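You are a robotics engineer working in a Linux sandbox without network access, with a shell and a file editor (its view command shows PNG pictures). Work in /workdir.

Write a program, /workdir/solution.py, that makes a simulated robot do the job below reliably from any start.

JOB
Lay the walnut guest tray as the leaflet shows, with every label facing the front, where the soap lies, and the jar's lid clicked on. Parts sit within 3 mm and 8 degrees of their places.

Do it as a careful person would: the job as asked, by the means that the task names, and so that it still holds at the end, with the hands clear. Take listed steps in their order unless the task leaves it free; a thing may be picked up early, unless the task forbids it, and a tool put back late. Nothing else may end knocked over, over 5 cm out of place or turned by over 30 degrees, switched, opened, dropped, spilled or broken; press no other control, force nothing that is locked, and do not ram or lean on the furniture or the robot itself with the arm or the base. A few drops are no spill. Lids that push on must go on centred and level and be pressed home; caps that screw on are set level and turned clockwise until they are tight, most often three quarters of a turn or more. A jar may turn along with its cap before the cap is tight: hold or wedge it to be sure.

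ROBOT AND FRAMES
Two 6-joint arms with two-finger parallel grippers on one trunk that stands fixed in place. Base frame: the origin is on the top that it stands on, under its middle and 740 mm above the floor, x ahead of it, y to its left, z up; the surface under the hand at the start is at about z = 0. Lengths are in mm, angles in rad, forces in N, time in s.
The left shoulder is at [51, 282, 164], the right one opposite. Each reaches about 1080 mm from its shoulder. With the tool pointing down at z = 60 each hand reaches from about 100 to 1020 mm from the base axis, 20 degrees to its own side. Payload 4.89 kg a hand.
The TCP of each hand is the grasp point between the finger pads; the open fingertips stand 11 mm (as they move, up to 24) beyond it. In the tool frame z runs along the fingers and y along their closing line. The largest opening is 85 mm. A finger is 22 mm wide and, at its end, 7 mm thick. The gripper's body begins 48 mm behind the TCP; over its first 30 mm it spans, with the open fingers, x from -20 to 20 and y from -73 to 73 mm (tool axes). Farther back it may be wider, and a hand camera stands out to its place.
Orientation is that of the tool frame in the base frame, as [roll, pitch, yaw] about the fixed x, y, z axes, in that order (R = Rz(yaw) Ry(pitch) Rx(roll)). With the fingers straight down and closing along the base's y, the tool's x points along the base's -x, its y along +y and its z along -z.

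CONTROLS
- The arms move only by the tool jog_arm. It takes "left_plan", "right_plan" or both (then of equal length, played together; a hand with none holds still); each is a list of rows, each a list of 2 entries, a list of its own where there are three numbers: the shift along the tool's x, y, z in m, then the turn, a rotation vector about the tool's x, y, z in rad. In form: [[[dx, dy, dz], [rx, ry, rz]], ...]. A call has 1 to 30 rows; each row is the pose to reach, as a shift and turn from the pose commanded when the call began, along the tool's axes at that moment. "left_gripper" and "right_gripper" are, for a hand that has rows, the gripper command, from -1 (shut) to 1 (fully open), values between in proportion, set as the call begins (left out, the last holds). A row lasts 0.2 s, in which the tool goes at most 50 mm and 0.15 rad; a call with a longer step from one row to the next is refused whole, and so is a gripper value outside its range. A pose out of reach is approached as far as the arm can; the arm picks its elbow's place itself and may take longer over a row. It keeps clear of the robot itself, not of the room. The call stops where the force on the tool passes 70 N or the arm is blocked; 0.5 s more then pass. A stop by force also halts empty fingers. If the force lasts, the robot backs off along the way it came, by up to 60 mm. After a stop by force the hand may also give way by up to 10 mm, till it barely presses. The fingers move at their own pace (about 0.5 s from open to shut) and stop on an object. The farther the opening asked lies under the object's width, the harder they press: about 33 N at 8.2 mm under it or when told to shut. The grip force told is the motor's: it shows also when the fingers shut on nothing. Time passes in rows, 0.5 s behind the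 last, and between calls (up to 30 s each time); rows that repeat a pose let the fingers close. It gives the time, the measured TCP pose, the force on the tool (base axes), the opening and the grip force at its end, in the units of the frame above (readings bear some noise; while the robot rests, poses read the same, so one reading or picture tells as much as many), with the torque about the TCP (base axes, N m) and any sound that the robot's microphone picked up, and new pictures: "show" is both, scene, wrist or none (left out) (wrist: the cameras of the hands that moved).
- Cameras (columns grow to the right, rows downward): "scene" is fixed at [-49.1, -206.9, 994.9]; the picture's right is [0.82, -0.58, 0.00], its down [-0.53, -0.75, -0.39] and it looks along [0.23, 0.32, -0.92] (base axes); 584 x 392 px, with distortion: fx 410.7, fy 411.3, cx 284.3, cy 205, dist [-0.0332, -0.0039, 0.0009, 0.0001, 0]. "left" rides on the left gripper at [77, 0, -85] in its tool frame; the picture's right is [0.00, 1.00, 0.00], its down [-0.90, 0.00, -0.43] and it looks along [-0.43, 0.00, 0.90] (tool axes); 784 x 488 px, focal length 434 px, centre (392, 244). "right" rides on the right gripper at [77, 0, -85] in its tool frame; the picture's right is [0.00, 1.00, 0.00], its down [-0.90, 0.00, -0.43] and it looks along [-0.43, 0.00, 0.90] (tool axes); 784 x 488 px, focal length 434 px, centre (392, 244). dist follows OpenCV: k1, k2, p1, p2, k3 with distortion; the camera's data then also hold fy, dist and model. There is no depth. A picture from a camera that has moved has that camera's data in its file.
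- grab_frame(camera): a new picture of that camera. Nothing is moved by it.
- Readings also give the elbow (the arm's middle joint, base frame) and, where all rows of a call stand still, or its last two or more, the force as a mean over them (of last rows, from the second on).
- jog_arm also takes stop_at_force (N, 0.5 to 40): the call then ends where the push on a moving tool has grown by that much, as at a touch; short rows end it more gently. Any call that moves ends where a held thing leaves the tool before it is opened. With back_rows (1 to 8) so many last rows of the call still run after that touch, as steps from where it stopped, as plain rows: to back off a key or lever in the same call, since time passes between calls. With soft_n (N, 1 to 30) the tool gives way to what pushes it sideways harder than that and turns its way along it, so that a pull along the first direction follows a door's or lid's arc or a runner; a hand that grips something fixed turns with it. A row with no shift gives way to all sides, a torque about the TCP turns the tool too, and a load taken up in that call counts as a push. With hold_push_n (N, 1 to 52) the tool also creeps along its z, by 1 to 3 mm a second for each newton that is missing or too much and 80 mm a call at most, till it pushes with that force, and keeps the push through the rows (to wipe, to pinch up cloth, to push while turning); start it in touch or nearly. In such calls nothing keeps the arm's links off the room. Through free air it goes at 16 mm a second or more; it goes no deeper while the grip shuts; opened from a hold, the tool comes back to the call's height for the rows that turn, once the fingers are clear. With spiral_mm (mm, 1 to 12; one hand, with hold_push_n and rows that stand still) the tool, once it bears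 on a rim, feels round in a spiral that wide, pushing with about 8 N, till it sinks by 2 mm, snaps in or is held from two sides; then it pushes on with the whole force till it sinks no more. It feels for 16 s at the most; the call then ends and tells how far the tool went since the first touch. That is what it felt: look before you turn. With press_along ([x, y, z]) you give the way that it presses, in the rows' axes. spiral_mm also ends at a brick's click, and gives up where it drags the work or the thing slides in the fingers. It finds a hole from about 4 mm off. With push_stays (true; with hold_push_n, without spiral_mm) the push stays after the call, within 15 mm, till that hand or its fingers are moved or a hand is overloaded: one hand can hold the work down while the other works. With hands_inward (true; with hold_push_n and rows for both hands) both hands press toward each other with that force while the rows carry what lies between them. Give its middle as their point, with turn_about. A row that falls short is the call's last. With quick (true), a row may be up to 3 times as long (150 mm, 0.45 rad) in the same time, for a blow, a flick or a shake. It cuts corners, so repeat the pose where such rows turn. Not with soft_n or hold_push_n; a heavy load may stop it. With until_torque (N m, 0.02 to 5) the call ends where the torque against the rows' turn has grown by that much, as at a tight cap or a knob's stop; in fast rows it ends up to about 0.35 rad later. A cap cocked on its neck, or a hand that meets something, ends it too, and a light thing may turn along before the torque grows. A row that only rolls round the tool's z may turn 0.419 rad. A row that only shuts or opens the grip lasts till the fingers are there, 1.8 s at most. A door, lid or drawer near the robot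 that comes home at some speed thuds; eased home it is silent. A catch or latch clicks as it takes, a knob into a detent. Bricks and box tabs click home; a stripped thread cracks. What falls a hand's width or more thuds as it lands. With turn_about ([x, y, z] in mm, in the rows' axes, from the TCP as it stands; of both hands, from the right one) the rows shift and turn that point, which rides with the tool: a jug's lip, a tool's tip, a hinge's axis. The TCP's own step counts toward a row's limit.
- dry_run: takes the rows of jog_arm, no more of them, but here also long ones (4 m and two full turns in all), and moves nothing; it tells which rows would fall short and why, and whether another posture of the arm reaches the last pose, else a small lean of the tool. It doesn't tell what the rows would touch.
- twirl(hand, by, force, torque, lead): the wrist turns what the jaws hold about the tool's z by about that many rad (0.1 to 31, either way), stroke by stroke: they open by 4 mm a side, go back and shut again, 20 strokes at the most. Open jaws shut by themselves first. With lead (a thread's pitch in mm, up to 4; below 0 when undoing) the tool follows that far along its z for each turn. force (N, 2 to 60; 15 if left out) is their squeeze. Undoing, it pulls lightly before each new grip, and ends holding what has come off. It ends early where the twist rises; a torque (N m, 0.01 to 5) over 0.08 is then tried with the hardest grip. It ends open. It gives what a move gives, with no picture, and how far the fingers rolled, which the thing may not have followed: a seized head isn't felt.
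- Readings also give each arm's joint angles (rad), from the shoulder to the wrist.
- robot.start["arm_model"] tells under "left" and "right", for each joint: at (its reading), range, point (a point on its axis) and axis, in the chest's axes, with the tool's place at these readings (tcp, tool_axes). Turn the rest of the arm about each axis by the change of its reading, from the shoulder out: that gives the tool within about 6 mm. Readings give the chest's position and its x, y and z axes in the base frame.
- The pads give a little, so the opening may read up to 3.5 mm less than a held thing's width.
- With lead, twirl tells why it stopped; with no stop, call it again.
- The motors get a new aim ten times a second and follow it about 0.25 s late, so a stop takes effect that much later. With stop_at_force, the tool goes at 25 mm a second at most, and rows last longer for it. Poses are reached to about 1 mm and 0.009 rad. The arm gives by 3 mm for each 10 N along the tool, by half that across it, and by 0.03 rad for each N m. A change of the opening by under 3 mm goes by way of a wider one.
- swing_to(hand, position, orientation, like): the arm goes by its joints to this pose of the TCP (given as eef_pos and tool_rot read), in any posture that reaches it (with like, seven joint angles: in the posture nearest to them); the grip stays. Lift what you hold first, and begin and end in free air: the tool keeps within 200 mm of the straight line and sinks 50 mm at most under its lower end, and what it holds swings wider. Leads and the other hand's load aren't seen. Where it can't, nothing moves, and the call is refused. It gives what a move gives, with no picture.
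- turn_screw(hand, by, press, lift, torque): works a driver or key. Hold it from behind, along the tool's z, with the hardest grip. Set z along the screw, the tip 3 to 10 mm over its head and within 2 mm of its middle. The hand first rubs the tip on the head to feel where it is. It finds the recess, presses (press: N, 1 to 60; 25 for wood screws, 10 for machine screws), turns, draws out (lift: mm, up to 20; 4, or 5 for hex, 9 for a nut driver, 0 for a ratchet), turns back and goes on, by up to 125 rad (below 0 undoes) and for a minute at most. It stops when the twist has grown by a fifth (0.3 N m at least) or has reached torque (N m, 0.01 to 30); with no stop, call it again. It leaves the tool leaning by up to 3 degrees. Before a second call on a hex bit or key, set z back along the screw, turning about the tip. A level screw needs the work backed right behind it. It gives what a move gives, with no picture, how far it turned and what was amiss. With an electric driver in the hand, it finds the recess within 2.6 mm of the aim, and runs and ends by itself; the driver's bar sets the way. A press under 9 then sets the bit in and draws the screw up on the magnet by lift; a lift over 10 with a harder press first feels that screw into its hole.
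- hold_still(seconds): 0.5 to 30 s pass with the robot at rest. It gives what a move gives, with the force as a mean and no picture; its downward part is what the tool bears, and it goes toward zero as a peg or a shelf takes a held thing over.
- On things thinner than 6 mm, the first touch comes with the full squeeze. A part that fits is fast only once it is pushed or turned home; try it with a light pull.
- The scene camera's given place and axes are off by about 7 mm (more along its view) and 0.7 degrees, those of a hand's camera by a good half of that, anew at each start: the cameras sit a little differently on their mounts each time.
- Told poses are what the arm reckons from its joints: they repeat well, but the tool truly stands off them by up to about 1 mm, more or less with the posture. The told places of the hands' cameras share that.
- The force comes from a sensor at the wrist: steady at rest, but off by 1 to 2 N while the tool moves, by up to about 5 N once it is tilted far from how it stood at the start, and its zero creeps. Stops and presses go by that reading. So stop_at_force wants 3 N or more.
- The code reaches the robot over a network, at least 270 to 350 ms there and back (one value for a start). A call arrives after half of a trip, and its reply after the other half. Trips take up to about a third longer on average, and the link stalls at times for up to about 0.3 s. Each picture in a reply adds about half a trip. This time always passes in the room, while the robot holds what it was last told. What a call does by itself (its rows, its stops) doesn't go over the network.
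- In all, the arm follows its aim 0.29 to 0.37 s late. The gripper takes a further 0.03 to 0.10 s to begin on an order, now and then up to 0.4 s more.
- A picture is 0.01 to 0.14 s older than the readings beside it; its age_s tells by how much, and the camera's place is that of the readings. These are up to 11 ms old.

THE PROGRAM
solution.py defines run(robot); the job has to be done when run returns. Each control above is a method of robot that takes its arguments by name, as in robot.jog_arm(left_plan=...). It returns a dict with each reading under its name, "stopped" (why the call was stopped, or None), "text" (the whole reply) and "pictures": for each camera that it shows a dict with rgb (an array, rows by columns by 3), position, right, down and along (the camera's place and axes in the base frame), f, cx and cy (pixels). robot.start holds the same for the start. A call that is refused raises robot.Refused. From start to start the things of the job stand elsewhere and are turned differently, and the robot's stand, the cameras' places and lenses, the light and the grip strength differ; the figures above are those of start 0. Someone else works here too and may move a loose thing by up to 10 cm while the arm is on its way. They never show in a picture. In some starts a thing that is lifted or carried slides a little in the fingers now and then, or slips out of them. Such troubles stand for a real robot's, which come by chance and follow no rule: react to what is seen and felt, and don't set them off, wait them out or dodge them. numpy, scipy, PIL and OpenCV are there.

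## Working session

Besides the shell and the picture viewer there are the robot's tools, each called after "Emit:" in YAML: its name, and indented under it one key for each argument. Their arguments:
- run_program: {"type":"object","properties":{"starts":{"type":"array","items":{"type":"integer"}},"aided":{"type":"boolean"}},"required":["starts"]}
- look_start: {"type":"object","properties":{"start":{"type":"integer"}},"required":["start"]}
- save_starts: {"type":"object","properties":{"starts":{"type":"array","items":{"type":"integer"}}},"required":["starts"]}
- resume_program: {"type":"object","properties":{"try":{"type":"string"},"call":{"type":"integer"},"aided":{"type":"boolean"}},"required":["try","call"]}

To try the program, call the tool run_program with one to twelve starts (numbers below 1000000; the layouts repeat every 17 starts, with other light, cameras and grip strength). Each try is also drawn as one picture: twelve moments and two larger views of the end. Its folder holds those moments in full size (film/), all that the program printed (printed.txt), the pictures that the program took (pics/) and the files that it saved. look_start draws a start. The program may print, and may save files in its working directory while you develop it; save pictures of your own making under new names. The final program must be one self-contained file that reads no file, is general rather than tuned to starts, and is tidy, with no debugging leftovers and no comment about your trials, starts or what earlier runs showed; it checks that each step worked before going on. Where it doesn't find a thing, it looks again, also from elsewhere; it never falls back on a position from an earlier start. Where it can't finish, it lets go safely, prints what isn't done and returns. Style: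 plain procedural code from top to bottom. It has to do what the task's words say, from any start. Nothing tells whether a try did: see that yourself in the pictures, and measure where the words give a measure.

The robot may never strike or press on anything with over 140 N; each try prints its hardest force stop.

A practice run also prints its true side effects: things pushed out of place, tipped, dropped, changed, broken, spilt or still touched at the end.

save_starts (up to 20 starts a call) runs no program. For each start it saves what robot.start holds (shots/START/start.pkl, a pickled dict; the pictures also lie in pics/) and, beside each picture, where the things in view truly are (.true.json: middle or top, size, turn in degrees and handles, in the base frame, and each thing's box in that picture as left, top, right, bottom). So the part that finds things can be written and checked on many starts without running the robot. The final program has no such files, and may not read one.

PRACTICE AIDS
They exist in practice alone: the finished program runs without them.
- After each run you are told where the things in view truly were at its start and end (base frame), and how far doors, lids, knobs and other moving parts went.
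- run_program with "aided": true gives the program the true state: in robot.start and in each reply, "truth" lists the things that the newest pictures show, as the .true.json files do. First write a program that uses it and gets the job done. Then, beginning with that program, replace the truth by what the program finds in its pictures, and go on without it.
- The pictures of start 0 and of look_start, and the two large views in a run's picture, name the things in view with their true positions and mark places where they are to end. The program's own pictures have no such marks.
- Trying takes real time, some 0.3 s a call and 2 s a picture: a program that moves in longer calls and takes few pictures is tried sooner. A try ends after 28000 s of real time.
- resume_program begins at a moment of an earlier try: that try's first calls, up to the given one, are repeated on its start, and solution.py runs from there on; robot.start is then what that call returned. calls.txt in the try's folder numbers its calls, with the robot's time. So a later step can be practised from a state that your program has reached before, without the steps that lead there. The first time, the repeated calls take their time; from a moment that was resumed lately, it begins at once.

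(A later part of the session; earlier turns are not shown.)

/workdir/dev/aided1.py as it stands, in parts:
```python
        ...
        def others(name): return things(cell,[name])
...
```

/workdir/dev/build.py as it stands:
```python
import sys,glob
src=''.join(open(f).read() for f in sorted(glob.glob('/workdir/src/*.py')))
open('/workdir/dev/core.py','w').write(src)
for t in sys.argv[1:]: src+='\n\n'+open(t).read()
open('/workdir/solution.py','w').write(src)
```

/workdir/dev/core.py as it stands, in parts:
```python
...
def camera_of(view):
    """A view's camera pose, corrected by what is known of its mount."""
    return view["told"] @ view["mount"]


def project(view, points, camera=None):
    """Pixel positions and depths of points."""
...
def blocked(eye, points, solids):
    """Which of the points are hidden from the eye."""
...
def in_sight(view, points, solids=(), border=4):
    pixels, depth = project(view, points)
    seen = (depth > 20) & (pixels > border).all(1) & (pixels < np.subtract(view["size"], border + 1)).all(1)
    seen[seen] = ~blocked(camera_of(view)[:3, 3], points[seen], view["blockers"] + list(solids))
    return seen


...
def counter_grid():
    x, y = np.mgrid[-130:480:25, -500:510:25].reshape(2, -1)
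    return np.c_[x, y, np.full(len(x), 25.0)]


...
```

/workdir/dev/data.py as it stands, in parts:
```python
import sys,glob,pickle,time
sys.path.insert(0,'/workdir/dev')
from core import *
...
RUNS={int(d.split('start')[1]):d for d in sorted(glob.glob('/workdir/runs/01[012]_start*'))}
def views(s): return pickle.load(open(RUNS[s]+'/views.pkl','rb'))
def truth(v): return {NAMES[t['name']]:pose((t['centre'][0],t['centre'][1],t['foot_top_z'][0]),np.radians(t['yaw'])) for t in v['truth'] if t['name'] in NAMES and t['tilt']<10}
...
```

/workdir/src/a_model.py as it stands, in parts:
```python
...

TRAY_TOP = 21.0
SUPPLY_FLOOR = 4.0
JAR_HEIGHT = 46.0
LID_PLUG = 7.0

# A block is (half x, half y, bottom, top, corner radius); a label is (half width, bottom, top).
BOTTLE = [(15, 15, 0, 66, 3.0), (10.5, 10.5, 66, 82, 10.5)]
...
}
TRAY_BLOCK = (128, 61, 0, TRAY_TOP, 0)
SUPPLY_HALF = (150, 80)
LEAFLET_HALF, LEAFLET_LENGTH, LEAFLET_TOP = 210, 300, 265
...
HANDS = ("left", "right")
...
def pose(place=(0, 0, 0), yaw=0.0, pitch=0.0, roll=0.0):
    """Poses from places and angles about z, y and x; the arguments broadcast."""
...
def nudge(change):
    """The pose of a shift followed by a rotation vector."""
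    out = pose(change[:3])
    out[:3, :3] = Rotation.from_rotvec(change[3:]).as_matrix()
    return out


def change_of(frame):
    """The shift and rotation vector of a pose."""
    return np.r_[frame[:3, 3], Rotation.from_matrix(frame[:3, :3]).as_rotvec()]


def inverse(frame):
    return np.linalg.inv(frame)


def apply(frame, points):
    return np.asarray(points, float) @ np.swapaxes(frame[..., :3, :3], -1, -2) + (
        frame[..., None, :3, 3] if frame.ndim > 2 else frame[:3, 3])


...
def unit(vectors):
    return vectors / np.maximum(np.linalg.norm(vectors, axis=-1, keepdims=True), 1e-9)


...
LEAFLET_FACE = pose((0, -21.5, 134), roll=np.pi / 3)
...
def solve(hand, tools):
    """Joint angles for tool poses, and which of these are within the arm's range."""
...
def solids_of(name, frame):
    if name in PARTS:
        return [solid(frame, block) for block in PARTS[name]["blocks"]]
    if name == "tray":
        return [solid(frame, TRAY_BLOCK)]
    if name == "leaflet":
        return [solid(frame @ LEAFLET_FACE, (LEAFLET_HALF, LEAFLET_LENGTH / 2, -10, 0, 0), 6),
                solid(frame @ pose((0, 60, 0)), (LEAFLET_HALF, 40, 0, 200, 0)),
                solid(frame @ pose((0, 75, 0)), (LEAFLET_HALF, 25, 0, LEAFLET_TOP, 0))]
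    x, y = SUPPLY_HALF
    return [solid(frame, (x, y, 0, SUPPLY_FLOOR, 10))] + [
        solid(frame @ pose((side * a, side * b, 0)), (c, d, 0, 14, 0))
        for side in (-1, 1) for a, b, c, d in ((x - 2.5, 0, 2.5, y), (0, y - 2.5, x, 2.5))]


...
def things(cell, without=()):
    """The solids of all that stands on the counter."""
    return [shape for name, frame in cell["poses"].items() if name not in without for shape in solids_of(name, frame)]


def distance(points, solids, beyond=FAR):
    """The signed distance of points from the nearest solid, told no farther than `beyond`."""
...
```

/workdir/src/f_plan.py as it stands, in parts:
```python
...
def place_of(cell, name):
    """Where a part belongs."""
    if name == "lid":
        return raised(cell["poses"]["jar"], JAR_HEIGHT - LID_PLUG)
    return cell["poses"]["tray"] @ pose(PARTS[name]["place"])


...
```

```bash
cd /workdir; cat > src/d_see.py <<'E'


# ---------------------------------------------------------------------------------- seeing edges and colours

# Colours as log(red / green) and log(blue / green) against the counter: middle, spread, and range of log brightness.
COLOURS = {
    "counter": ((0.0, 0.0), (0.04, 0.045), (-0.7, 0.6)),
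    "white": ((-0.045, 0.095), (0.04, 0.045), (-0.8, 1.0)),
    "black": ((-0.04, 0.1), (0.1, 0.14), (-4.0, -0.7)),
    "tray": ((0.17, 0.0), (0.08, 0.11), (-2.2, -0.4)),
    "lotion": ((0.04, -0.1), (0.06, 0.05), (-1.3, 0.6)),
    "rinse": ((-0.75, 0.08), (0.36, 0.15), (-2.0, 0.4)),
    "dental kit": ((-0.34, 0.53), (0.16, 0.2), (-2.0, 0.4)),
    "shower cap": ((0.37, 0.16), (0.1, 0.09), (-1.4, 0.4)),
    "soap": ((0.12, -0.7), (0.09, 0.2), (-1.4, 0.5)),
    "lid": ((0.18, -0.31), (0.06, 0.09), (-1.2, 0.4)),
}
COLOUR_INDEX = {colour: index for index, colour in enumerate(list(COLOURS) + [None])}


def ring(half_x, half_y, corner, height):
    """The corners of a level rectangle with rounded corners."""
    angles = (np.arange(4)[:, None] + np.linspace(0, 1, 11 if corner > 6 else 4)) * np.pi / 2
    middles = np.array([(1, 1), (-1, 1), (-1, -1), (1, -1)])[:, None] * (half_x - corner, half_y - corner)
    flat = (middles + corner * np.stack([np.cos(angles), np.sin(angles)], -1)).reshape(-1, 2)
    return np.c_[flat, np.full(len(flat), height)]


def body(block, bevel=0.0):
    """The corners of a block whose top and bottom edges are rounded by `bevel`."""
    half_x, half_y, bottom, top, corner = block
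    return np.vstack([ring(half_x - inset, half_y - inset, max(corner, bevel) - inset, height)
                      for inset, rise in bevel * np.array([(1, 0), (0.5, 0.134), (0.134, 0.5), (0, 1)])
                      for height in (bottom + rise, top - rise)])


def drawing_of(name):
    """A thing's edges, as (corners, colour inside, and the normal of their face, or None for a body's silhouette)."""
    up = np.array([0, 0, 1.0])
    if name == "tray":
        pockets = [ring(*part["pocket"], TRAY_TOP) + (*part["place"][:2], 0) for part in PARTS.values() if "pocket" in part]
        return [(body(TRAY_BLOCK), "tray", None)] + [(pocket, None, up) for pocket in pockets]
    if name == "supply":
        return [(ring(*SUPPLY_HALF, 12, SUPPLY_TOP), "white", up)]
    if name == "leaflet":
        return [(apply(LEAFLET_FACE, ring(LEAFLET_HALF, LEAFLET_LENGTH / 2, 0, 0)), "white", LEAFLET_FACE[:3, 2])]
    first, *others = PARTS[name]["blocks"]
    if name == "jar":
        return [(body(first), "white", None), (ring(*first[:2], first[4], JAR_HEIGHT), None, up),
                (ring(JAR_MOUTH, JAR_MOUTH, JAR_MOUTH, JAR_HEIGHT), None, up)]
    if name == "lid":
        return [(body(block, 0.5), "lid", None) for block in (first, *others)]
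    if others:
        return [(body(first, first[4]), name, None), (body(others[0], 0.5), "black", None)]
    return [(body(first, 1.0), name, None)]


DRAWINGS = {name: drawing_of(name) for name in THINGS}


def outline(view, name, frame, count=160):
    """Points on a thing's edges as the view should show them, with their outward directions and colours."""
    eye, own = camera_of(view)[:3, 3], solids_of(name, frame) if name in PARTS else []
    loops = []
    for index, (corners, colour, normal) in enumerate(DRAWINGS[name]):
        corners = apply(frame, corners)
        if normal is None:
            axes = np.linalg.svd((corners.mean(0) - eye)[None])[2]
            rays = (corners - eye) @ axes.T
            corners = corners[cv2.convexHull((1000 * rays[:, 1:] / rays[:, :1]).astype(np.float32), returnPoints=False)[:, 0]]
        elif unit(eye - corners.mean(0)) @ frame[:3, :3] @ normal < 0.1:
            continue
        sides = np.roll(corners, -1, 0) - corners
        lengths = np.linalg.norm(np.cross(sides, unit(corners - eye)), axis=1)
        loops.append((corners, sides, lengths, colour, own[:index] + own[index + 1:] if normal is None else []))
    spacing, found = sum(loop[2].sum() for loop in loops) / count, [(np.zeros((0, 3)),) * 2 + (np.zeros(0, int),)]
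    for corners, sides, lengths, colour, hiders in loops:
        marks = np.arange(spacing / 2, lengths.sum(), spacing)
        side = np.searchsorted(np.cumsum(lengths), marks)
        points = corners[side] + sides[side] * (1 - (np.cumsum(lengths)[side] - marks) / lengths[side])[:, None]
        outward = unit(np.cross(points - eye, sides[side]))
        outward *= np.sign(((points - corners.mean(0)) * outward).sum(1))[:, None]
        shown = ~blocked(eye, points + outward, hiders)
        found.append((points[shown], outward[shown], np.full(shown.sum(), COLOUR_INDEX[colour])))
    return [np.concatenate(column) for column in zip(*found)]


def sample(image, pixels):
    """An image's values at rows of pixel positions."""
    return cv2.remap(image, np.clip(pixels, -9, 9999).astype(np.float32), None, cv2.INTER_LINEAR, borderMode=cv2.BORDER_REPLICATE)


def prepare(cell, view):
    """Add to a view its smoothed picture, its slopes and how well each pixel matches each colour."""
    smooth = cv2.GaussianBlur(view["rgb"].astype(np.float32), (0, 0), 0.8)
    red, green, blue = cv2.split(np.log(cv2.GaussianBlur(smooth, (0, 0), 0.7) + 1))
    tint = np.dstack([red - green, blue - green])
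    spots = counter_grid() * (1, 1, 0)
    spots = spots[(spots[:, 0] > 0) & (spots[:, 0] < 400) & (distance(spots, things(cell)) > 15)]
    pixels = project(view, spots[in_sight(view, spots, things(cell))])[0].astype(int)
    known = cell["tints"][view["camera"]]
    known += tint[pixels[:, 1], pixels[:, 0]].tolist()
    tints = np.array(known[:1500] or [(0.05, -0.15)])
    crowd = (np.abs(tints[:, None] - tints[::5]).max(2) < 0.025).sum(1)
    tint -= np.median(tints[np.abs(tints - tints[crowd.argmax()]).max(1) < 0.04], axis=0).astype(np.float32)
    bare = np.abs(tint).max(2) < 0.03
    light = green - (np.percentile(green[bare], 70) if bare.mean() > 0.03 else 5.0)
    matches = [np.exp(-0.5 * (((tint - np.float32(middle)) / np.float32(spread)) ** 2).sum(2) ** 2 / 2)
               * np.clip(np.minimum(light - low, high - light) / 0.3 + 0.5, 0, 1)
               for middle, spread, (low, high) in COLOURS.values()]
    red, green, blue = cv2.split(smooth)
    view["signal"] = np.dstack([(red + 2 * green + blue) / 4, 1.2 * (red - green), 1.2 * (blue - green)])
    view["matches"] = np.stack(matches + [np.zeros_like(green)]).astype(np.float32)
    view["light"] = light


def edge_offsets(view, points, outward, reach):
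    """How far outward (px) the nearest clear edge lies from each point, its strength, and the pixels in a mm."""
    pixels = project(view, points)[0]
    step = project(view, points + outward)[0] - pixels
    scale = np.linalg.norm(step, axis=1)
    marks = np.arange(-round(2 * reach) - 3, round(2 * reach) + 4) / 2
    profile = sample(view["signal"], pixels[:, None] + marks[:, None] * (step / scale[:, None])[:, None])
    slope = np.linalg.norm(profile[:, 2:] - profile[:, :-2], axis=2)
    before, here, after = slope[:, :-2], slope[:, 1:-1], slope[:, 2:]
    merit = np.sqrt(here) * (here >= before) * (here > after) * np.exp(-0.5 * (marks[2:-2] / reach) ** 2)
    rows, best = np.arange(len(points)), merit.argmax(1)
    before, here, after = before[rows, best], here[rows, best], after[rows, best]
    offsets = marks[2:-2][best] + 0.25 * (before - after) / np.minimum(before - 2 * here + after, -1e-6) * (merit.max(1) > 0)
    return offsets, (merit.max(1) > 0) * here / (profile[..., 0].mean(1) + 25), scale


def edge_terms(view, name, frame, hiders, reach):
    """For the edges in sight: points, pixels of offset per mm of shift, offsets (px) and weights."""
    points, outward, _ = outline(view, name, frame, 500 if name == "tray" else 200)
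    seen = in_sight(view, points + outward, hiders)
    if seen.sum() < 8:
        return np.zeros((0, 3)), np.zeros((0, 3)), np.zeros(0), np.zeros(0)
    offsets, strength, scale = edge_offsets(view, points[seen], outward[seen], reach)
    weights = np.clip(strength / 0.04 - 0.3, 0, 1) / (1 + (offsets / (0.4 * reach)) ** 2)
    return points[seen], outward[seen] * scale[:, None], offsets, weights


def by_change(frame, points, gradients):
    """How edge offsets answer to a small change of a pose, given in its own axes."""
    return np.c_[gradients @ frame[:3, :3], np.cross(points - frame[:3, 3], gradients) @ frame[:3, :3]]


def fit(view, name, frame, hiders, spread, axes=None, reaches=(5, 3, 2, 1.5, 1.5)):
    """The pose that best matches the edges; it may change along `axes` by about `spread`."""
    axes = pose(apply(frame, DRAWINGS[name][0][0]).mean(0)) if axes is None else axes
    change, prior = np.zeros(6), np.diag(4 / np.square(spread))
    for reach in reaches:
        moved = axes @ nudge(change) @ inverse(axes) @ frame
        points, gradients, offsets, weights = edge_terms(view, name, moved, hiders, reach)
        rows = by_change(axes, points, gradients)
        change += np.linalg.solve(rows.T * weights @ rows + prior, rows.T * weights @ offsets - prior @ change)
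    return axes @ nudge(change) @ inverse(axes) @ frame


def judge(view, name, frame, hiders):
    """What share of a thing's outline is in sight, and what share of that shows an edge, and its colour."""
    points, outward, colours = outline(view, name, frame)
    seen = in_sight(view, points + outward, hiders)
    if seen.sum() < 16:
        return 0.0, 0.0, 0.0
    points, outward, colours = points[seen], outward[seen], colours[seen]
    offsets, strength, scale = edge_offsets(view, points, outward, 1.5)
    sharp = (np.abs(offsets) < 1.0 + 0.1 * scale) * np.clip(strength / 0.015 - 0.7, 0, 1)
    column, row = project(view, points - outward * (1.0 + 1.5 / scale[:, None]))[0].round().astype(int).T
    inside = view["matches"][colours, row.clip(0, view["size"][1] - 1), column.clip(0, view["size"][0] - 1)]
    return seen.mean(), sharp.mean(), inside.sum() / max((colours < len(COLOURS)).sum(), 1)
E
python3 - <<'E'
a=open('/workdir/src/a_model.py').read()
i=a.index("# A block is"); j=a.index("TRAY_BLOCK =")
a=a[:i]+'''# A block is (half x, half y, bottom, top, corner radius) and a label (half width, bottom, top).  A part's
# pocket (half x, half y, corner radius) lies at its place in the tray; grips are heights of the fingertips.
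BOTTLE = dict(blocks=[(15, 15, 0, 66, 3.0), (10.5, 10.5, 66, 82, 10.5)], label=(11.2, 19, 54),
              pocket=(15.6, 15.6, 0), grips=(36, 46))
PARTS = {
    "lotion": dict(BOTTLE, place=(-98.5, 31)),
    "rinse": dict(BOTTLE, place=(-45.5, 31)),
    "dental kit": dict(blocks=[(22, 12, 0, 90, 0)], label=(18, 45, 85), pocket=(22.6, 12.6, 0), grips=(48, 62),
                       place=(20, 31)),
    "shower cap": dict(blocks=[(22, 12, 0, 62, 0)], label=(18, 20, 55), pocket=(22.6, 12.6, 0), grips=(26, 38),
                       place=(90, 31)),
    "soap": dict(blocks=[(29, 18, 0, 30, 0)], label=(25.5, 3, 27), pocket=(29.6, 18.6, 0), grips=(18,),
                 place=(55, -31)),
    "jar": dict(blocks=[(22.5, 22.5, 0, JAR_HEIGHT, 22.5)], pocket=(23.1, 23.1, 23.1), grips=(19, 28), place=(-71, -28)),
    "lid": dict(blocks=[(22.5, 22.5, LID_PLUG, 17, 22.5), (18.5, 18.5, 0, LID_PLUG, 18.5)], grips=(3,)),
}
THINGS = ("leaflet", "tray", "supply", *PARTS)
'''+a[j:]
a=a.replace("TRAY_TOP = 21.0\nSUPPLY_FLOOR = 4.0\nJAR_HEIGHT = 46.0","TRAY_TOP, POCKET_FLOOR = 21.0, 6.0\nSUPPLY_TOP, SUPPLY_FLOOR = 14.0, 4.0\nJAR_HEIGHT, JAR_MOUTH = 46.0, 19.2")
a=a.replace("(c, d, 0, 14, 0)","(c, d, 0, SUPPLY_TOP, 0)")
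open('/workdir/src/a_model.py','w').write(a)
p=open('/workdir/src/f_plan.py').read()
p=p.replace('pose(PARTS[name]["place"])','pose((*PARTS[name]["place"], POCKET_FLOOR))')
open('/workdir/src/f_plan.py','w').write(p)
E
cat >> src/d_see.py <<'E'


def calibrate(views, tray, hiders):
    """Correct a camera's mount, which its views share, so that they all agree on the guest tray; gives the tray."""
    spread = np.array([30, 30, 0.5, 0.001, 0.001, 0.3, 5, 5, 5, 0.012, 0.012, 0.012])
    change, prior = np.zeros(12), np.diag(4 / spread ** 2)
    seen = [inverse(camera_of(view)) @ view["tray"] for view in views]
    for _ in range(4):
        normal, right = prior.copy(), -prior @ change
        for view, in_camera in zip(views, seen):
            frame, camera = tray @ nudge(change[:6]), view["told"] @ nudge(change[6:])
            points, gradients, _, weights = edge_terms(view, "tray", view["tray"], hiders, 1.5)
            local = apply(inverse(view["tray"]), points)
            offsets = ((apply(camera @ in_camera, local) - apply(frame, local)) * gradients).sum(1)
            rows = np.c_[by_change(frame, points, gradients), -by_change(camera, points, gradients)]
            normal += rows.T * weights @ rows / 8
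            right += rows.T * weights @ offsets / 8
        change += np.linalg.solve(normal, right)
    views[0]["mount"][:] = nudge(change[6:])
    return tray @ nudge(change[:6])
E
python3 dev/build.py
cat >> dev/data.py <<'E'
def fake_cell(): return dict(poses={},tints={n:[] for n in HANDS+('scene',)})
def hiders_of(T,name): return [s for n,f in T.items() if n!=name for s in solids_of(n,f)]
def draw(v,name,frame,img,M=None,col=(255,0,0),hiders=()):
    P,o,_=outline(v,name,frame,300); P=P[in_sight(v,P+o,hiders)]; p=project(v,P)[0]
    if M is not None: p=p@M[:,:2].T+M[:,2]
    for x,y in p: cv2.circle(img,(int(x*16),int(y*16)),8,col,-1,cv2.LINE_AA,4)
FREE=(10,10,10,.03,.03,.1)
E
cat > tmp/cal.py <<'E'
import sys; sys.path.insert(0,'/workdir/dev')
from data import *
out={}
for s in sorted(RUNS):
    V=views(s); cell=fake_cell()
    for h in HANDS:
        vs=[v for v in V if v['camera']==h and v['tag']=='tray']
        if not vs: print(s,h,'no views'); continue
        m=np.eye(4); q=[]
        for v in vs:
            v['mount']=m; T=truth(v); cell['poses']=T; prepare(cell,v); hd=hiders_of(T,'tray')
            v['tray']=fit(v,'tray',T['tray'],hd,FREE,reaches=(16,12,8,5,3,2,1.5,1.5)); q.append(judge(v,'tray',v['tray'],hd))
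        rel=[inverse(camera_of(v))@v['tray'] for v in vs]
        t=calibrate(vs,T['tray'],hd); out[s,h]=m
        res=np.array([change_of(inverse(t)@camera_of(v)@r) for v,r in zip(vs,rel)])
        print(s,h[0],'q',np.min(q,0),'mount',change_of(m)*(1,1,1,57,57,57),'tray',change_of(inverse(T['tray'])@t)[[0,1,2]],'res',np.abs(res).max(0)[:3])
pickle.dump(out,open('/workdir/tmp/mounts.pkl','wb'))
E
time python3 tmp/cal.py
```

```text
0 left no views
0 r q [0.94 0.96 0.44] mount [-1.16  2.67  6.32  0.04  0.1   0.08] tray [ 0.32 -0.36  0.81] res [0.15 0.29 0.11]
1 left no views
1 r q [0.97 0.93 0.56] mount [-0.22  0.41 -2.96 -0.49 -0.03 -0.13] tray [ 1.11 -0.54  0.69] res [0.17 0.38 0.35]
2 l q [1.   0.97 0.71] mount [ 1.41  2.78  2.51  0.18 -0.02  0.5 ] tray [0.99 0.29 0.02] res [0.19 0.11 0.29]
2 r q [1.   0.96 0.37] mount [ 0.25 -5.41  8.09 -0.04  0.12  0.33] tray [ 0.93 -0.03  0.73] res [0.45 0.19 0.19]
3 left no views
3 r q [1.   0.97 0.42] mount [ 3.25  3.07 -4.47 -0.24 -0.15  0.11] tray [0.06 0.15 0.7 ] res [0.2  0.37 0.3 ]
4 l q [0.97 0.96 0.36] mount [ 1.57 -4.12 -4.56  0.01 -0.45 -0.03] tray [-0.    0.39  0.09] res [0.18 0.27 0.61]
4 r q [0.94 0.95 0.45] mount [ 4.24 -2.47  4.92  0.21 -0.56 -0.08] tray [-0.91  0.25  0.43] res [0.27 0.83 0.34]
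5 l q [0.98 0.92 0.56] mount [-2.7  -0.02 -6.05 -0.39  0.03  0.06] tray [ 1.07  0.38 -0.05] res [0.34 0.43 0.61]
5 r q [1.   0.97 0.47] mount [ 0.39  0.36 -2.92  0.01 -0.28  0.66] tray [ 0.29 -0.08  0.31] res [0.41 0.41 0.41]
6 l q [0.89 0.97 0.42] mount [-3.52 -0.58  3.87  0.02 -0.33  0.04] tray [ 0.68 -0.69  0.  ] res [2.15 2.18 1.84]
6 r q [1.   0.97 0.31] mount [ 0.39  1.   -6.62 -0.07 -0.2  -0.09] tray [ 0.56 -0.24  0.15] res [0.39 0.4  0.5 ]
7 left no views
7 r q [0.99 0.95 0.3 ] mount [ 0.08 -2.58  0.96 -0.19 -0.11 -0.11] tray [-0.32 -0.13  0.14] res [0.47 0.27 0.48]
8 l q [0.96 0.95 0.54] mount [-1.58  2.76 -0.94 -0.18 -0.   -0.11] tray [ 0.24  1.   -0.2 ] res [0.48 0.73 0.86]
8 r q [1.   0.96 0.49] mount [ 0.98  0.27  0.44  0.23  0.01 -0.37] tray [ 0.38 -0.57  0.51] res [0.26 0.57 0.45]
9 l q [0.83 0.92 0.53] mount [-2.25  2.89 -5.04 -0.18 -0.21  0.08] tray [-0.16 -0.36 -0.12] res [0.12 0.14 0.28]
9 r q [0.94 0.93 0.24] mount [ 3.27 -4.37  5.05  0.16  0.16  0.32] tray [-1.07 -1.27  0.61] res [0.23 0.35 0.21]
10 l q [0.98 0.95 0.57] mount [ 1.46  3.04  3.92 -0.12 -0.13 -0.2 ] tray [ 0.5  -0.13  0.03] res [0.21 0.11 0.22]
10 r q [0.98 0.58 0.38] mount [-6.49 -3.63 -5.23  0.57  0.61 -0.27] tray [-0.99  1.12 -0.92] res [4.29 1.27 6.83]
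11 left no views
11 r q [1.   0.81 0.53] mount [ 3.01 -4.23 -0.31  0.05  0.01 -0.05] tray [ 0.38 -0.71  0.38] res [0.18 0.31 0.25]
12 l q [0.95 0.99 0.32] mount [-1.02 -4.08 -1.19  0.09  0.22  0.34] tray [ 0.31 -0.05 -0.2 ] res [0.54 0.42 0.55]
12 r q [0.97 0.95 0.09] mount [-0.    1.57 -3.65 -0.13  0.22  0.2 ] tray [-0.6   0.55  1.19] res [0.32 0.85 0.43]
13 l q [0.68 0.87 0.33] mount [-4.07  1.23  3.24 -0.32 -0.2   0.43] tray [0.31 0.18 0.24] res [0.23 0.37 0.3 ]
13 r q [1.   0.94 0.51] mount [ 3.26 -2.14  3.07 -0.25  0.18  0.12] tray [ 0.93 -0.13  0.46] res [0.07 0.3  0.26]
14 l q [1.   0.86 0.42] mount [ 6.54 -0.08 -8.55  0.65  0.18  0.1 ] tray [ 1.02  0.37 -0.03] res [0.26 0.26 0.26]
14 r q [1.   0.96 0.46] mount [-0.1  -1.38  5.71  0.39 -0.14  0.02] tray [ 1.18 -0.19  0.33] res [0.29 0.14 0.19]
15 l q [0.97 0.59 0.54] mount [-1.92 -3.33 -0.14  0.6  -0.5   0.26] tray [-0.3   0.6  -0.69] res [0.91 2.45 0.28]
15 r q [1.   0.91 0.3 ] mount [-4.31 -1.89  0.58  0.19  0.13  0.19] tray [-0.24 -0.01  0.65] res [0.84 0.26 0.67]
16 left no views
16 r q [1.   0.93 0.53] mount [-0.38  0.62 -0.14 -0.13 -0.04 -0.48] tray [-0.52  0.28  0.24] res [0.43 0.18 0.3 ]
real	0m24.492s
user	0m23.114s
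sys	0m1.281s
```

```bash
cd /workdir && ls -la . src dev tmp | head -120 && wc -l src/*.py dev/*.py && cat src/a_model.py
```

```text
.:
total 84
drwxr-xr-x  9 agent agent  4096 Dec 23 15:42 .
drwxr-xr-x 22 root  root   4096 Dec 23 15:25 ..
drwxr-xr-x  3 agent agent  4096 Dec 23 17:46 dev
drwxr-xr-x  2 agent agent  4096 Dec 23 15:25 pics
drwxr-xr-x 45 agent agent  4096 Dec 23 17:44 runs
drwxr-xr-x 19 agent agent  4096 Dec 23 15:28 shots
-rw-r--r--  1 agent agent 47870 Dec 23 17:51 solution.py
drwxr-xr-x  2 agent agent  4096 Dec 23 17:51 src
drwxr-xr-x  3 agent agent  4096 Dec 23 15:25 start0
drwxr-xr-x  2 agent agent  4096 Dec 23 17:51 tmp

dev:
total 100
drwxr-xr-x 3 agent agent  4096 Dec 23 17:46 .
drwxr-xr-x 9 agent agent  4096 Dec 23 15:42 ..
drwxr-xr-x 2 agent agent  4096 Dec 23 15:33 __pycache__
-rw-r--r-- 1 agent agent  7960 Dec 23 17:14 aided1.py
-rw-r--r-- 1 agent agent   230 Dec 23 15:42 build.py
-rw-r--r-- 1 agent agent  2992 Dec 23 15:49 collect.py
-rw-r--r-- 1 agent agent 47870 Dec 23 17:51 core.py
-rw-r--r-- 1 agent agent  1690 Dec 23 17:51 data.py
-rw-r--r-- 1 agent agent   639 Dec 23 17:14 digest.py
-rw-r--r-- 1 agent agent  3458 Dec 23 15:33 kin.py
-rw-r--r-- 1 agent agent   636 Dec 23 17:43 probe.py
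-rw-r--r-- 1 agent agent  1367 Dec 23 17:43 spy.py
-rw-r--r-- 1 agent agent  1759 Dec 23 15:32 topdown.py

src:
total 68
drwxr-xr-x 2 agent agent  4096 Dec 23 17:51 .
drwxr-xr-x 9 agent agent  4096 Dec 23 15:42 ..
-rw-r--r-- 1 agent agent 13709 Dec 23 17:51 a_model.py
-rw-r--r-- 1 agent agent  8848 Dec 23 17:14 b_motion.py
-rw-r--r-- 1 agent agent  6852 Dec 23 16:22 c_camera.py
-rw-r--r-- 1 agent agent 11156 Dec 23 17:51 d_see.py
-rw-r--r-- 1 agent agent  1671 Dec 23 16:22 e_search.py
-rw-r--r-- 1 agent agent  5634 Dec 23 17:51 f_plan.py

tmp:
total 14316
drwxr-xr-x 2 agent agent    4096 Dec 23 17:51 .
drwxr-xr-x 9 agent agent    4096 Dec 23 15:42 ..
-rw-r--r-- 1 agent agent 1480320 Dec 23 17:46 a.png
-rw-r--r-- 1 agent agent 2367936 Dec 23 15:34 b.png
-rw-r--r-- 1 agent agent     930 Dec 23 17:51 cal.py
-rw-r--r-- 1 agent agent    2358 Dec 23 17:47 col.py
-rw-r--r-- 1 agent agent     863 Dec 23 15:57 h.py
-rw-r--r-- 1 agent agent     330 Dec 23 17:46 m.py
-rw-r--r-- 1 agent agent 3731899 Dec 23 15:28 m0.png
-rw-r--r-- 1 agent agent 3986437 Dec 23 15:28 m1.png
-rw-r--r-- 1 agent agent 3027933 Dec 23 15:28 m2.png
-rw-r--r-- 1 agent agent    4781 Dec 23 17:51 mounts.pkl
-rw-r--r-- 1 agent agent    1432 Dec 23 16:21 plan0.py
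-rw-r--r-- 1 agent agent     729 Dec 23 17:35 r16.py
-rw-r--r-- 1 agent agent    1527 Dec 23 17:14 r3.py
-rw-r--r-- 1 agent agent     659 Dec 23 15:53 t.py
   282 src/a_model.py
   195 src/b_motion.py
   143 src/c_camera.py
   192 src/d_see.py
    37 src/e_search.py
   113 src/f_plan.py
   125 dev/aided1.py
     5 dev/build.py
    46 dev/collect.py
   962 dev/core.py
    22 dev/data.py
     9 dev/digest.py
    64 dev/kin.py
    12 dev/probe.py
    18 dev/spy.py
    27 dev/topdown.py
  2252 total
"""Lay the walnut guest tray as its leaflet shows.

Lengths are in mm, angles in rad unless named otherwise, and poses are 4 x 4 matrices.  A part's
frame has its origin under the middle of its foot, z up and the label facing -y.  The guest tray's
frame has its front, where the soap lies, at -y.  `cell` is a dict of all that is known so far.
"""
import itertools

import cv2
import numpy as np
from scipy import ndimage
from scipy.spatial.transform import Rotation

# ---------------------------------------------------------------------------------- the things

TRAY_TOP, POCKET_FLOOR = 21.0, 6.0
SUPPLY_TOP, SUPPLY_FLOOR = 14.0, 4.0
JAR_HEIGHT, JAR_MOUTH = 46.0, 19.2
LID_PLUG = 7.0

# A block is (half x, half y, bottom, top, corner radius) and a label (half width, bottom, top).  A part's
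# pocket (half x, half y, corner radius) lies at its place in the tray; grips are heights of the fingertips.
BOTTLE = dict(blocks=[(15, 15, 0, 66, 3.0), (10.5, 10.5, 66, 82, 10.5)], label=(11.2, 19, 54),
              pocket=(15.6, 15.6, 0), grips=(36, 46))
PARTS = {
    "lotion": dict(BOTTLE, place=(-98.5, 31)),
    "rinse": dict(BOTTLE, place=(-45.5, 31)),
    "dental kit": dict(blocks=[(22, 12, 0, 90, 0)], label=(18, 45, 85), pocket=(22.6, 12.6, 0), grips=(48, 62),
                       place=(20, 31)),
    "shower cap": dict(blocks=[(22, 12, 0, 62, 0)], label=(18, 20, 55), pocket=(22.6, 12.6, 0), grips=(26, 38),
                       place=(90, 31)),
    "soap": dict(blocks=[(29, 18, 0, 30, 0)], label=(25.5, 3, 27), pocket=(29.6, 18.6, 0), grips=(18,),
                 place=(55, -31)),
    "jar": dict(blocks=[(22.5, 22.5, 0, JAR_HEIGHT, 22.5)], pocket=(23.1, 23.1, 23.1), grips=(19, 28), place=(-71, -28)),
    "lid": dict(blocks=[(22.5, 22.5, LID_PLUG, 17, 22.5), (18.5, 18.5, 0, LID_PLUG, 18.5)], grips=(3,)),
}
THINGS = ("leaflet", "tray", "supply", *PARTS)
TRAY_BLOCK = (128, 61, 0, TRAY_TOP, 0)
SUPPLY_HALF = (150, 80)
LEAFLET_HALF, LEAFLET_LENGTH, LEAFLET_TOP = 210, 300, 265

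# ---------------------------------------------------------------------------------- the robot

HANDS = ("left", "right")
MIRROR = {"left": np.array([1, -1, 1, 1.0]), "right": np.ones(4)}
SHOULDER = np.array([60, -420, 164.0])
UPPER_ARM, FOREARM, SIDEWAYS, WRIST, TOOL = 425, 392, 134, 100, 242
JOINT_LOW = np.array([-2.85, -1.55, 0.15, -1.05, 0.35, -2.98])
JOINT_HIGH = np.array([2.85, 1.85, 2.75, 4.65, 2.79, 2.98])
JOINT_SWEEP = np.array([550, 550, 450, 280, 280, 100.0])
UPRIGHT = np.array([0.0, -0.3, 0.9, 0.6, np.pi / 2, 0.0])
FULL_OPENING = 85.0
FAR = 40.0
BETWEEN_ARMS = 34.0
HOUSING = 88.0
ROOM_PADDING = np.array([28, 38, 25, 25, 12, 8, 8, 0, 0.0])


class Trouble(Exception):
    """A step did not work."""


def pose(place=(0, 0, 0), yaw=0.0, pitch=0.0, roll=0.0):
    """Poses from places and angles about z, y and x; the arguments broadcast."""
    place = np.asarray(place, float)
    angles = np.stack(np.broadcast_arrays(roll, pitch, yaw, place[..., 0])[:3], -1)
    out = np.zeros(angles.shape[:-1] + (4, 4))
    out[..., :3, :3] = Rotation.from_euler("xyz", angles.reshape(-1, 3)).as_matrix().reshape(out[..., :3, :3].shape)
    out[..., :3, 3] = place
    out[..., 3, 3] = 1
    return out


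def nudge(change):
    """The pose of a shift followed by a rotation vector."""
    out = pose(change[:3])
    out[:3, :3] = Rotation.from_rotvec(change[3:]).as_matrix()
    return out


def change_of(frame):
    """The shift and rotation vector of a pose."""
    return np.r_[frame[:3, 3], Rotation.from_matrix(frame[:3, :3]).as_rotvec()]


def inverse(frame):
    return np.linalg.inv(frame)


def apply(frame, points):
    return np.asarray(points, float) @ np.swapaxes(frame[..., :3, :3], -1, -2) + (
        frame[..., None, :3, 3] if frame.ndim > 2 else frame[:3, 3])


def raised(frame, height):
    return pose((0, 0, height)) @ frame


def yaw_of(frame):
    return np.arctan2(frame[1, 0], frame[0, 0])


def unit(vectors):
    return vectors / np.maximum(np.linalg.norm(vectors, axis=-1, keepdims=True), 1e-9)


DOWN = pose(pitch=np.pi)
LEAFLET_FACE = pose((0, -21.5, 134), roll=np.pi / 3)


def links(hand, joints):
    """The tool's poses and the arm's capsules (start, end, radius) for rows of joint angles."""
    q = np.atleast_2d(joints).T
    turret = pose(SHOULDER, yaw=q[0])
    upper = turret @ pose((0, 138, 0), pitch=q[1])
    fore = upper @ pose((0, -131, UPPER_ARM), pitch=q[2])
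    wrist = fore @ pose((0, 127, FOREARM), pitch=-q[3])
    tool = wrist @ pose((WRIST, 0, 0), roll=np.pi / 2 - q[4]) @ pose((0, 0, -TOOL), yaw=-q[5]) @ DOWN
    mirror = MIRROR[hand]
    capsules = [(apply(link, [a])[:, 0] * mirror[:3], apply(link, [b])[:, 0] * mirror[:3], radius)
                for link, a, b, radius in (
                    (upper, (0, -100, 0), (0, 20, 0), 60), (upper, (0, 0, 0), (0, 0, 400), 50),
                    (fore, (0, 0, 0), (0, 150, 0), 60), (fore, (0, 0, 10), (0, 0, 390), 40),
                    (wrist, (0, -147, 0), (0, 0, 0), 42), (wrist, (-18, 0, 0), (100, 0, 0), 42),
                    (tool, (0, 0, -262), (0, 0, -135), 41))]
    return tool * mirror * mirror[:, None], capsules


def solve(hand, tools):
    """Joint angles for tool poses, and which of these are within the arm's range."""
    mirror = MIRROR[hand]
    tools = np.reshape(tools, (-1, 4, 4)) * mirror * mirror[:, None]
    wrist = tools[:, :3, 3] - TOOL * tools[:, :3, 2] - SHOULDER
    radius = np.maximum(np.hypot(wrist[:, 0], wrist[:, 1]), SIDEWAYS)
    turret = np.arctan2(wrist[:, 1], wrist[:, 0]) - np.arcsin(SIDEWAYS / radius)
    rest = pose(yaw=-turret) @ tools @ DOWN
    pitch, roll = np.arctan2(rest[:, 0, 2], rest[:, 2, 2]), -np.arcsin(np.clip(rest[:, 1, 2], -1, 1))
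    spin = inverse(pose(pitch=pitch, roll=roll)) @ rest
    out = np.sqrt(radius ** 2 - SIDEWAYS ** 2) - WRIST * np.cos(pitch)
    up = wrist[:, 2] + WRIST * np.sin(pitch)
    elbow = np.arccos(np.clip((out ** 2 + up ** 2 - UPPER_ARM ** 2 - FOREARM ** 2) / (2 * UPPER_ARM * FOREARM), -1, 1))
    lean = np.arctan2(out, up) - np.arctan2(FOREARM * np.sin(elbow), UPPER_ARM + FOREARM * np.cos(elbow))
    joints = np.stack([turret, lean, elbow, lean + elbow - pitch, np.pi / 2 - roll,
                       -np.arctan2(spin[:, 1, 0], spin[:, 0, 0])], 1)
    return joints, (radius > SIDEWAYS + 25) & (joints > JOINT_LOW).all(1) & (joints < JOINT_HIGH).all(1)


def tip_reach(opening):
    """How far the fingertips stand beyond the TCP."""
    return np.sqrt(57.15 ** 2 - (opening / 2 - 5) ** 2) - 32.1


def hand_balls(opening):
    """The gripper with its camera as balls (x, y, z, radius) in the tool frame."""
    side, tip = opening / 2, tip_reach(opening)
    crank = np.radians(39 - 46 * opening / FULL_OPENING)
    outer = np.linspace((side + 25, tip - 46), (30.6 + 33 * np.cos(crank), -83.5 + 33 * np.sin(crank)), 4)
    inner = np.linspace((side + 8, tip - 42), (12.7, -77), 4)
    finger = [(x, side + 3.5, tip - 3, 3.5) for x in (-8, 0, 8)]
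    finger += [(x, side + 6.5, tip - back, 6.5) for x in (-5, 5) for back in (11, 20, 29)]
    finger += [(x, y, z, 9) for x in (-8, 8) for y, z in outer]
    finger += [(x, y, z, 7) for x in (-13, 0, 13) for y, z in inner]
    finger += [(0, 12, -68, 20), (0, 24, -84, 20), (-43, 8, -98, 17), (-43, 8, -113, 17)]
    ring = [(27 * np.cos(a), 27 * np.sin(a), -114, 12) for a in np.arange(8) * np.pi / 4]
    return np.vstack([finger, np.multiply(finger, (1, -1, 1, 1)), ring, [(82, 0, -100, 20), (53, 0, -115, 10)]])


# ---------------------------------------------------------------------------------- the room

def solid(frame, block, swell=0.0):
    """A box with round upright edges, as (pose of its middle, half sizes, corner radius, swell)."""
    half_x, half_y, bottom, top, corner = block
    return frame @ pose((0, 0, (bottom + top) / 2)), np.array([half_x, half_y, (top - bottom) / 2]), corner, swell


def rod(start, end, radius):
    along = np.subtract(end, start)
    frame = pose(start, np.arctan2(along[1], along[0]), np.arctan2(np.hypot(along[0], along[1]), along[2]))
    return solid(frame, (0, 0, 0, np.linalg.norm(along), 0), radius)


MAST = [solid(pose(), (50, 50, 0, 45, 50)), solid(pose(), (43, 43, 45, 86, 43)),
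        solid(pose((-10, 0, 0)), (86, 26, 85, 107, 6)), solid(pose((-79, 0, 0)), (35, 35, 85, 120, 35)),
        rod((0, 0, 107), (-150, 0, 770), 17), solid(pose((-150, 0, 0)), (70, 90, 740, 900, 0))]
PEDESTALS = {hand: [solid(pose(SHOULDER * MIRROR[hand][:3] * (1, 1, 0)), block)
                    for block in ((76, 76, 0, 60, 76), (63, 63, 60, 235, 63))] for hand in HANDS}
ENVELOPE = [solid(pose((x, y, 0)), (half_x, half_y, 0, 2000, 0)) for x, y, half_x, half_y in (
    (740, 0, 100, 900), (-430, 0, 100, 900), (0, 845, 900, 100), (0, -845, 900, 100))]


def solids_of(name, frame):
    if name in PARTS:
        return [solid(frame, block) for block in PARTS[name]["blocks"]]
    if name == "tray":
        return [solid(frame, TRAY_BLOCK)]
    if name == "leaflet":
        return [solid(frame @ LEAFLET_FACE, (LEAFLET_HALF, LEAFLET_LENGTH / 2, -10, 0, 0), 6),
                solid(frame @ pose((0, 60, 0)), (LEAFLET_HALF, 40, 0, 200, 0)),
                solid(frame @ pose((0, 75, 0)), (LEAFLET_HALF, 25, 0, LEAFLET_TOP, 0))]
    x, y = SUPPLY_HALF
    return [solid(frame, (x, y, 0, SUPPLY_FLOOR, 10))] + [
        solid(frame @ pose((side * a, side * b, 0)), (c, d, 0, SUPPLY_TOP, 0))
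        for side in (-1, 1) for a, b, c, d in ((x - 2.5, 0, 2.5, y), (0, y - 2.5, x, 2.5))]


def arm_solids(hand, joints):
    tool, capsules = links(hand, joints)
    return [rod(a[0], b[0], radius) for a, b, radius in capsules] + [
        solid(tool[0], (20, 75, -104, 24, 0)), solid(tool[0] @ pose((22, 0, 0)), (80, 20, -125, -82, 0))]


def other_hand(hand):
    return HANDS[hand == "left"]


def things(cell, without=()):
    """The solids of all that stands on the counter."""
    return [shape for name, frame in cell["poses"].items() if name not in without for shape in solids_of(name, frame)]


def distance(points, solids, beyond=FAR):
    """The signed distance of points from the nearest solid, told no farther than `beyond`."""
    flat = points.reshape(-1, 3)
    out = np.full(len(flat), float(beyond))
    for frame, half, corner, swell in solids:
        span = np.abs(frame[:3, :3]) @ half + swell + beyond
        near = np.flatnonzero(np.abs(flat[:, 2] - frame[2, 3]) < span[2])
        near = near[(np.abs(flat[near, :2] - frame[:2, 3]) < span[:2]).all(1)]
        x, y, z = (np.abs((flat[near] - frame[:3, 3]) @ frame[:3, :3]) - half + (corner, corner, 0)).T
        side = np.hypot(np.maximum(x, 0), np.maximum(y, 0)) + np.minimum(np.maximum(x, y), 0) - corner
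        gap = np.hypot(np.maximum(side, 0), np.maximum(z, 0)) + np.minimum(np.maximum(side, z), 0) - swell
        out[near] = np.minimum(out[near], gap)
    return out.reshape(points.shape[:-1])


def hull_points(name):
    """Points on a part's upright edges and sides."""
    points = []
    for half_x, half_y, bottom, top, corner in PARTS[name]["blocks"]:
        ring = ([(corner * np.cos(a), corner * np.sin(a)) for a in np.arange(8) * np.pi / 4] if corner == half_x else
                list(itertools.product((-half_x, 0, half_x), (-half_y, 0, half_y))))
        points += [(x, y, z) for x, y in ring for z in np.linspace(bottom, top, 2 + int((top - bottom) / 25))]
    return np.array(points)


def arm_balls(hand, joints, opening, load=None):
    """An arm with its hand and load as balls: centres for each posture, radii and link numbers."""
    tool, capsules = links(hand, joints)
    centres = [np.linspace(a, b, 2 + int(np.linalg.norm(b[0] - a[0]) / radius * 1.5), axis=1) for a, b, radius in capsules]
    radii = [np.full(chain.shape[1], radius) for chain, (_, _, radius) in zip(centres, capsules)]
    balls, load = hand_balls(opening), np.zeros((0, 3)) if load is None else load
    centres += [apply(tool, balls[:, :3]), apply(tool, load)]
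    radii += [balls[:, 3], np.zeros(len(load))]
    return np.hstack(centres), np.hstack(radii), np.repeat(np.arange(9), [len(sizes) for sizes in radii])


def gap_between_arms(hand, balls, other_joints):
    centres, radii, _ = balls
    return (distance(centres, arm_solids(other_hand(hand), other_joints), 130) - radii).min(1) - BETWEEN_ARMS


def clearance(hand, joints, opening, room, load=None, floor=0.0, other_joints=None):
    """For each posture, the least gap to the room, the robot itself and, if it is given, the other arm."""
    balls = centres, radii, link = arm_balls(hand, joints, opening, load)
    over_counter = (link > 1) | (np.cumsum(link == 1) > 2)
    gaps = [np.full((len(centres), 1), FAR)]
    for solids, chosen, padding in (
            (room, over_counter, ROOM_PADDING[link]), (MAST, link >= 0, 5 * (link < 7)),
            (PEDESTALS[hand], link > 1, 5 * (link < 7)), (PEDESTALS[other_hand(hand)], link > 1, BETWEEN_ARMS)):
        sizes = (radii + padding)[chosen]
        gaps.append(distance(centres[:, chosen], solids, FAR + sizes.max()) - sizes)
    gaps.append((centres[..., 2] - radii)[:, link > 6] - floor)
    capsules = links(hand, joints)[1]
    for index, first in ((0, 4), (1, 4), (3, 6)):
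        a, b, radius = capsules[index]
        offset, axis = centres[:, link >= first] - a[:, None], (b - a)[:, None]
        along = np.clip((offset * axis).sum(-1) / (axis * axis).sum(-1), 0, 1)
        sizes = np.where(link == 8, ROOM_PADDING[max(index, 1)], radii)[link >= first]
        gaps.append(np.linalg.norm(offset - along[..., None] * axis, axis=-1) - sizes - radius - 6)
    if other_joints is not None:
        gaps.append(gap_between_arms(hand, balls, other_joints)[:, None])
    return np.hstack(gaps).min(1)
```

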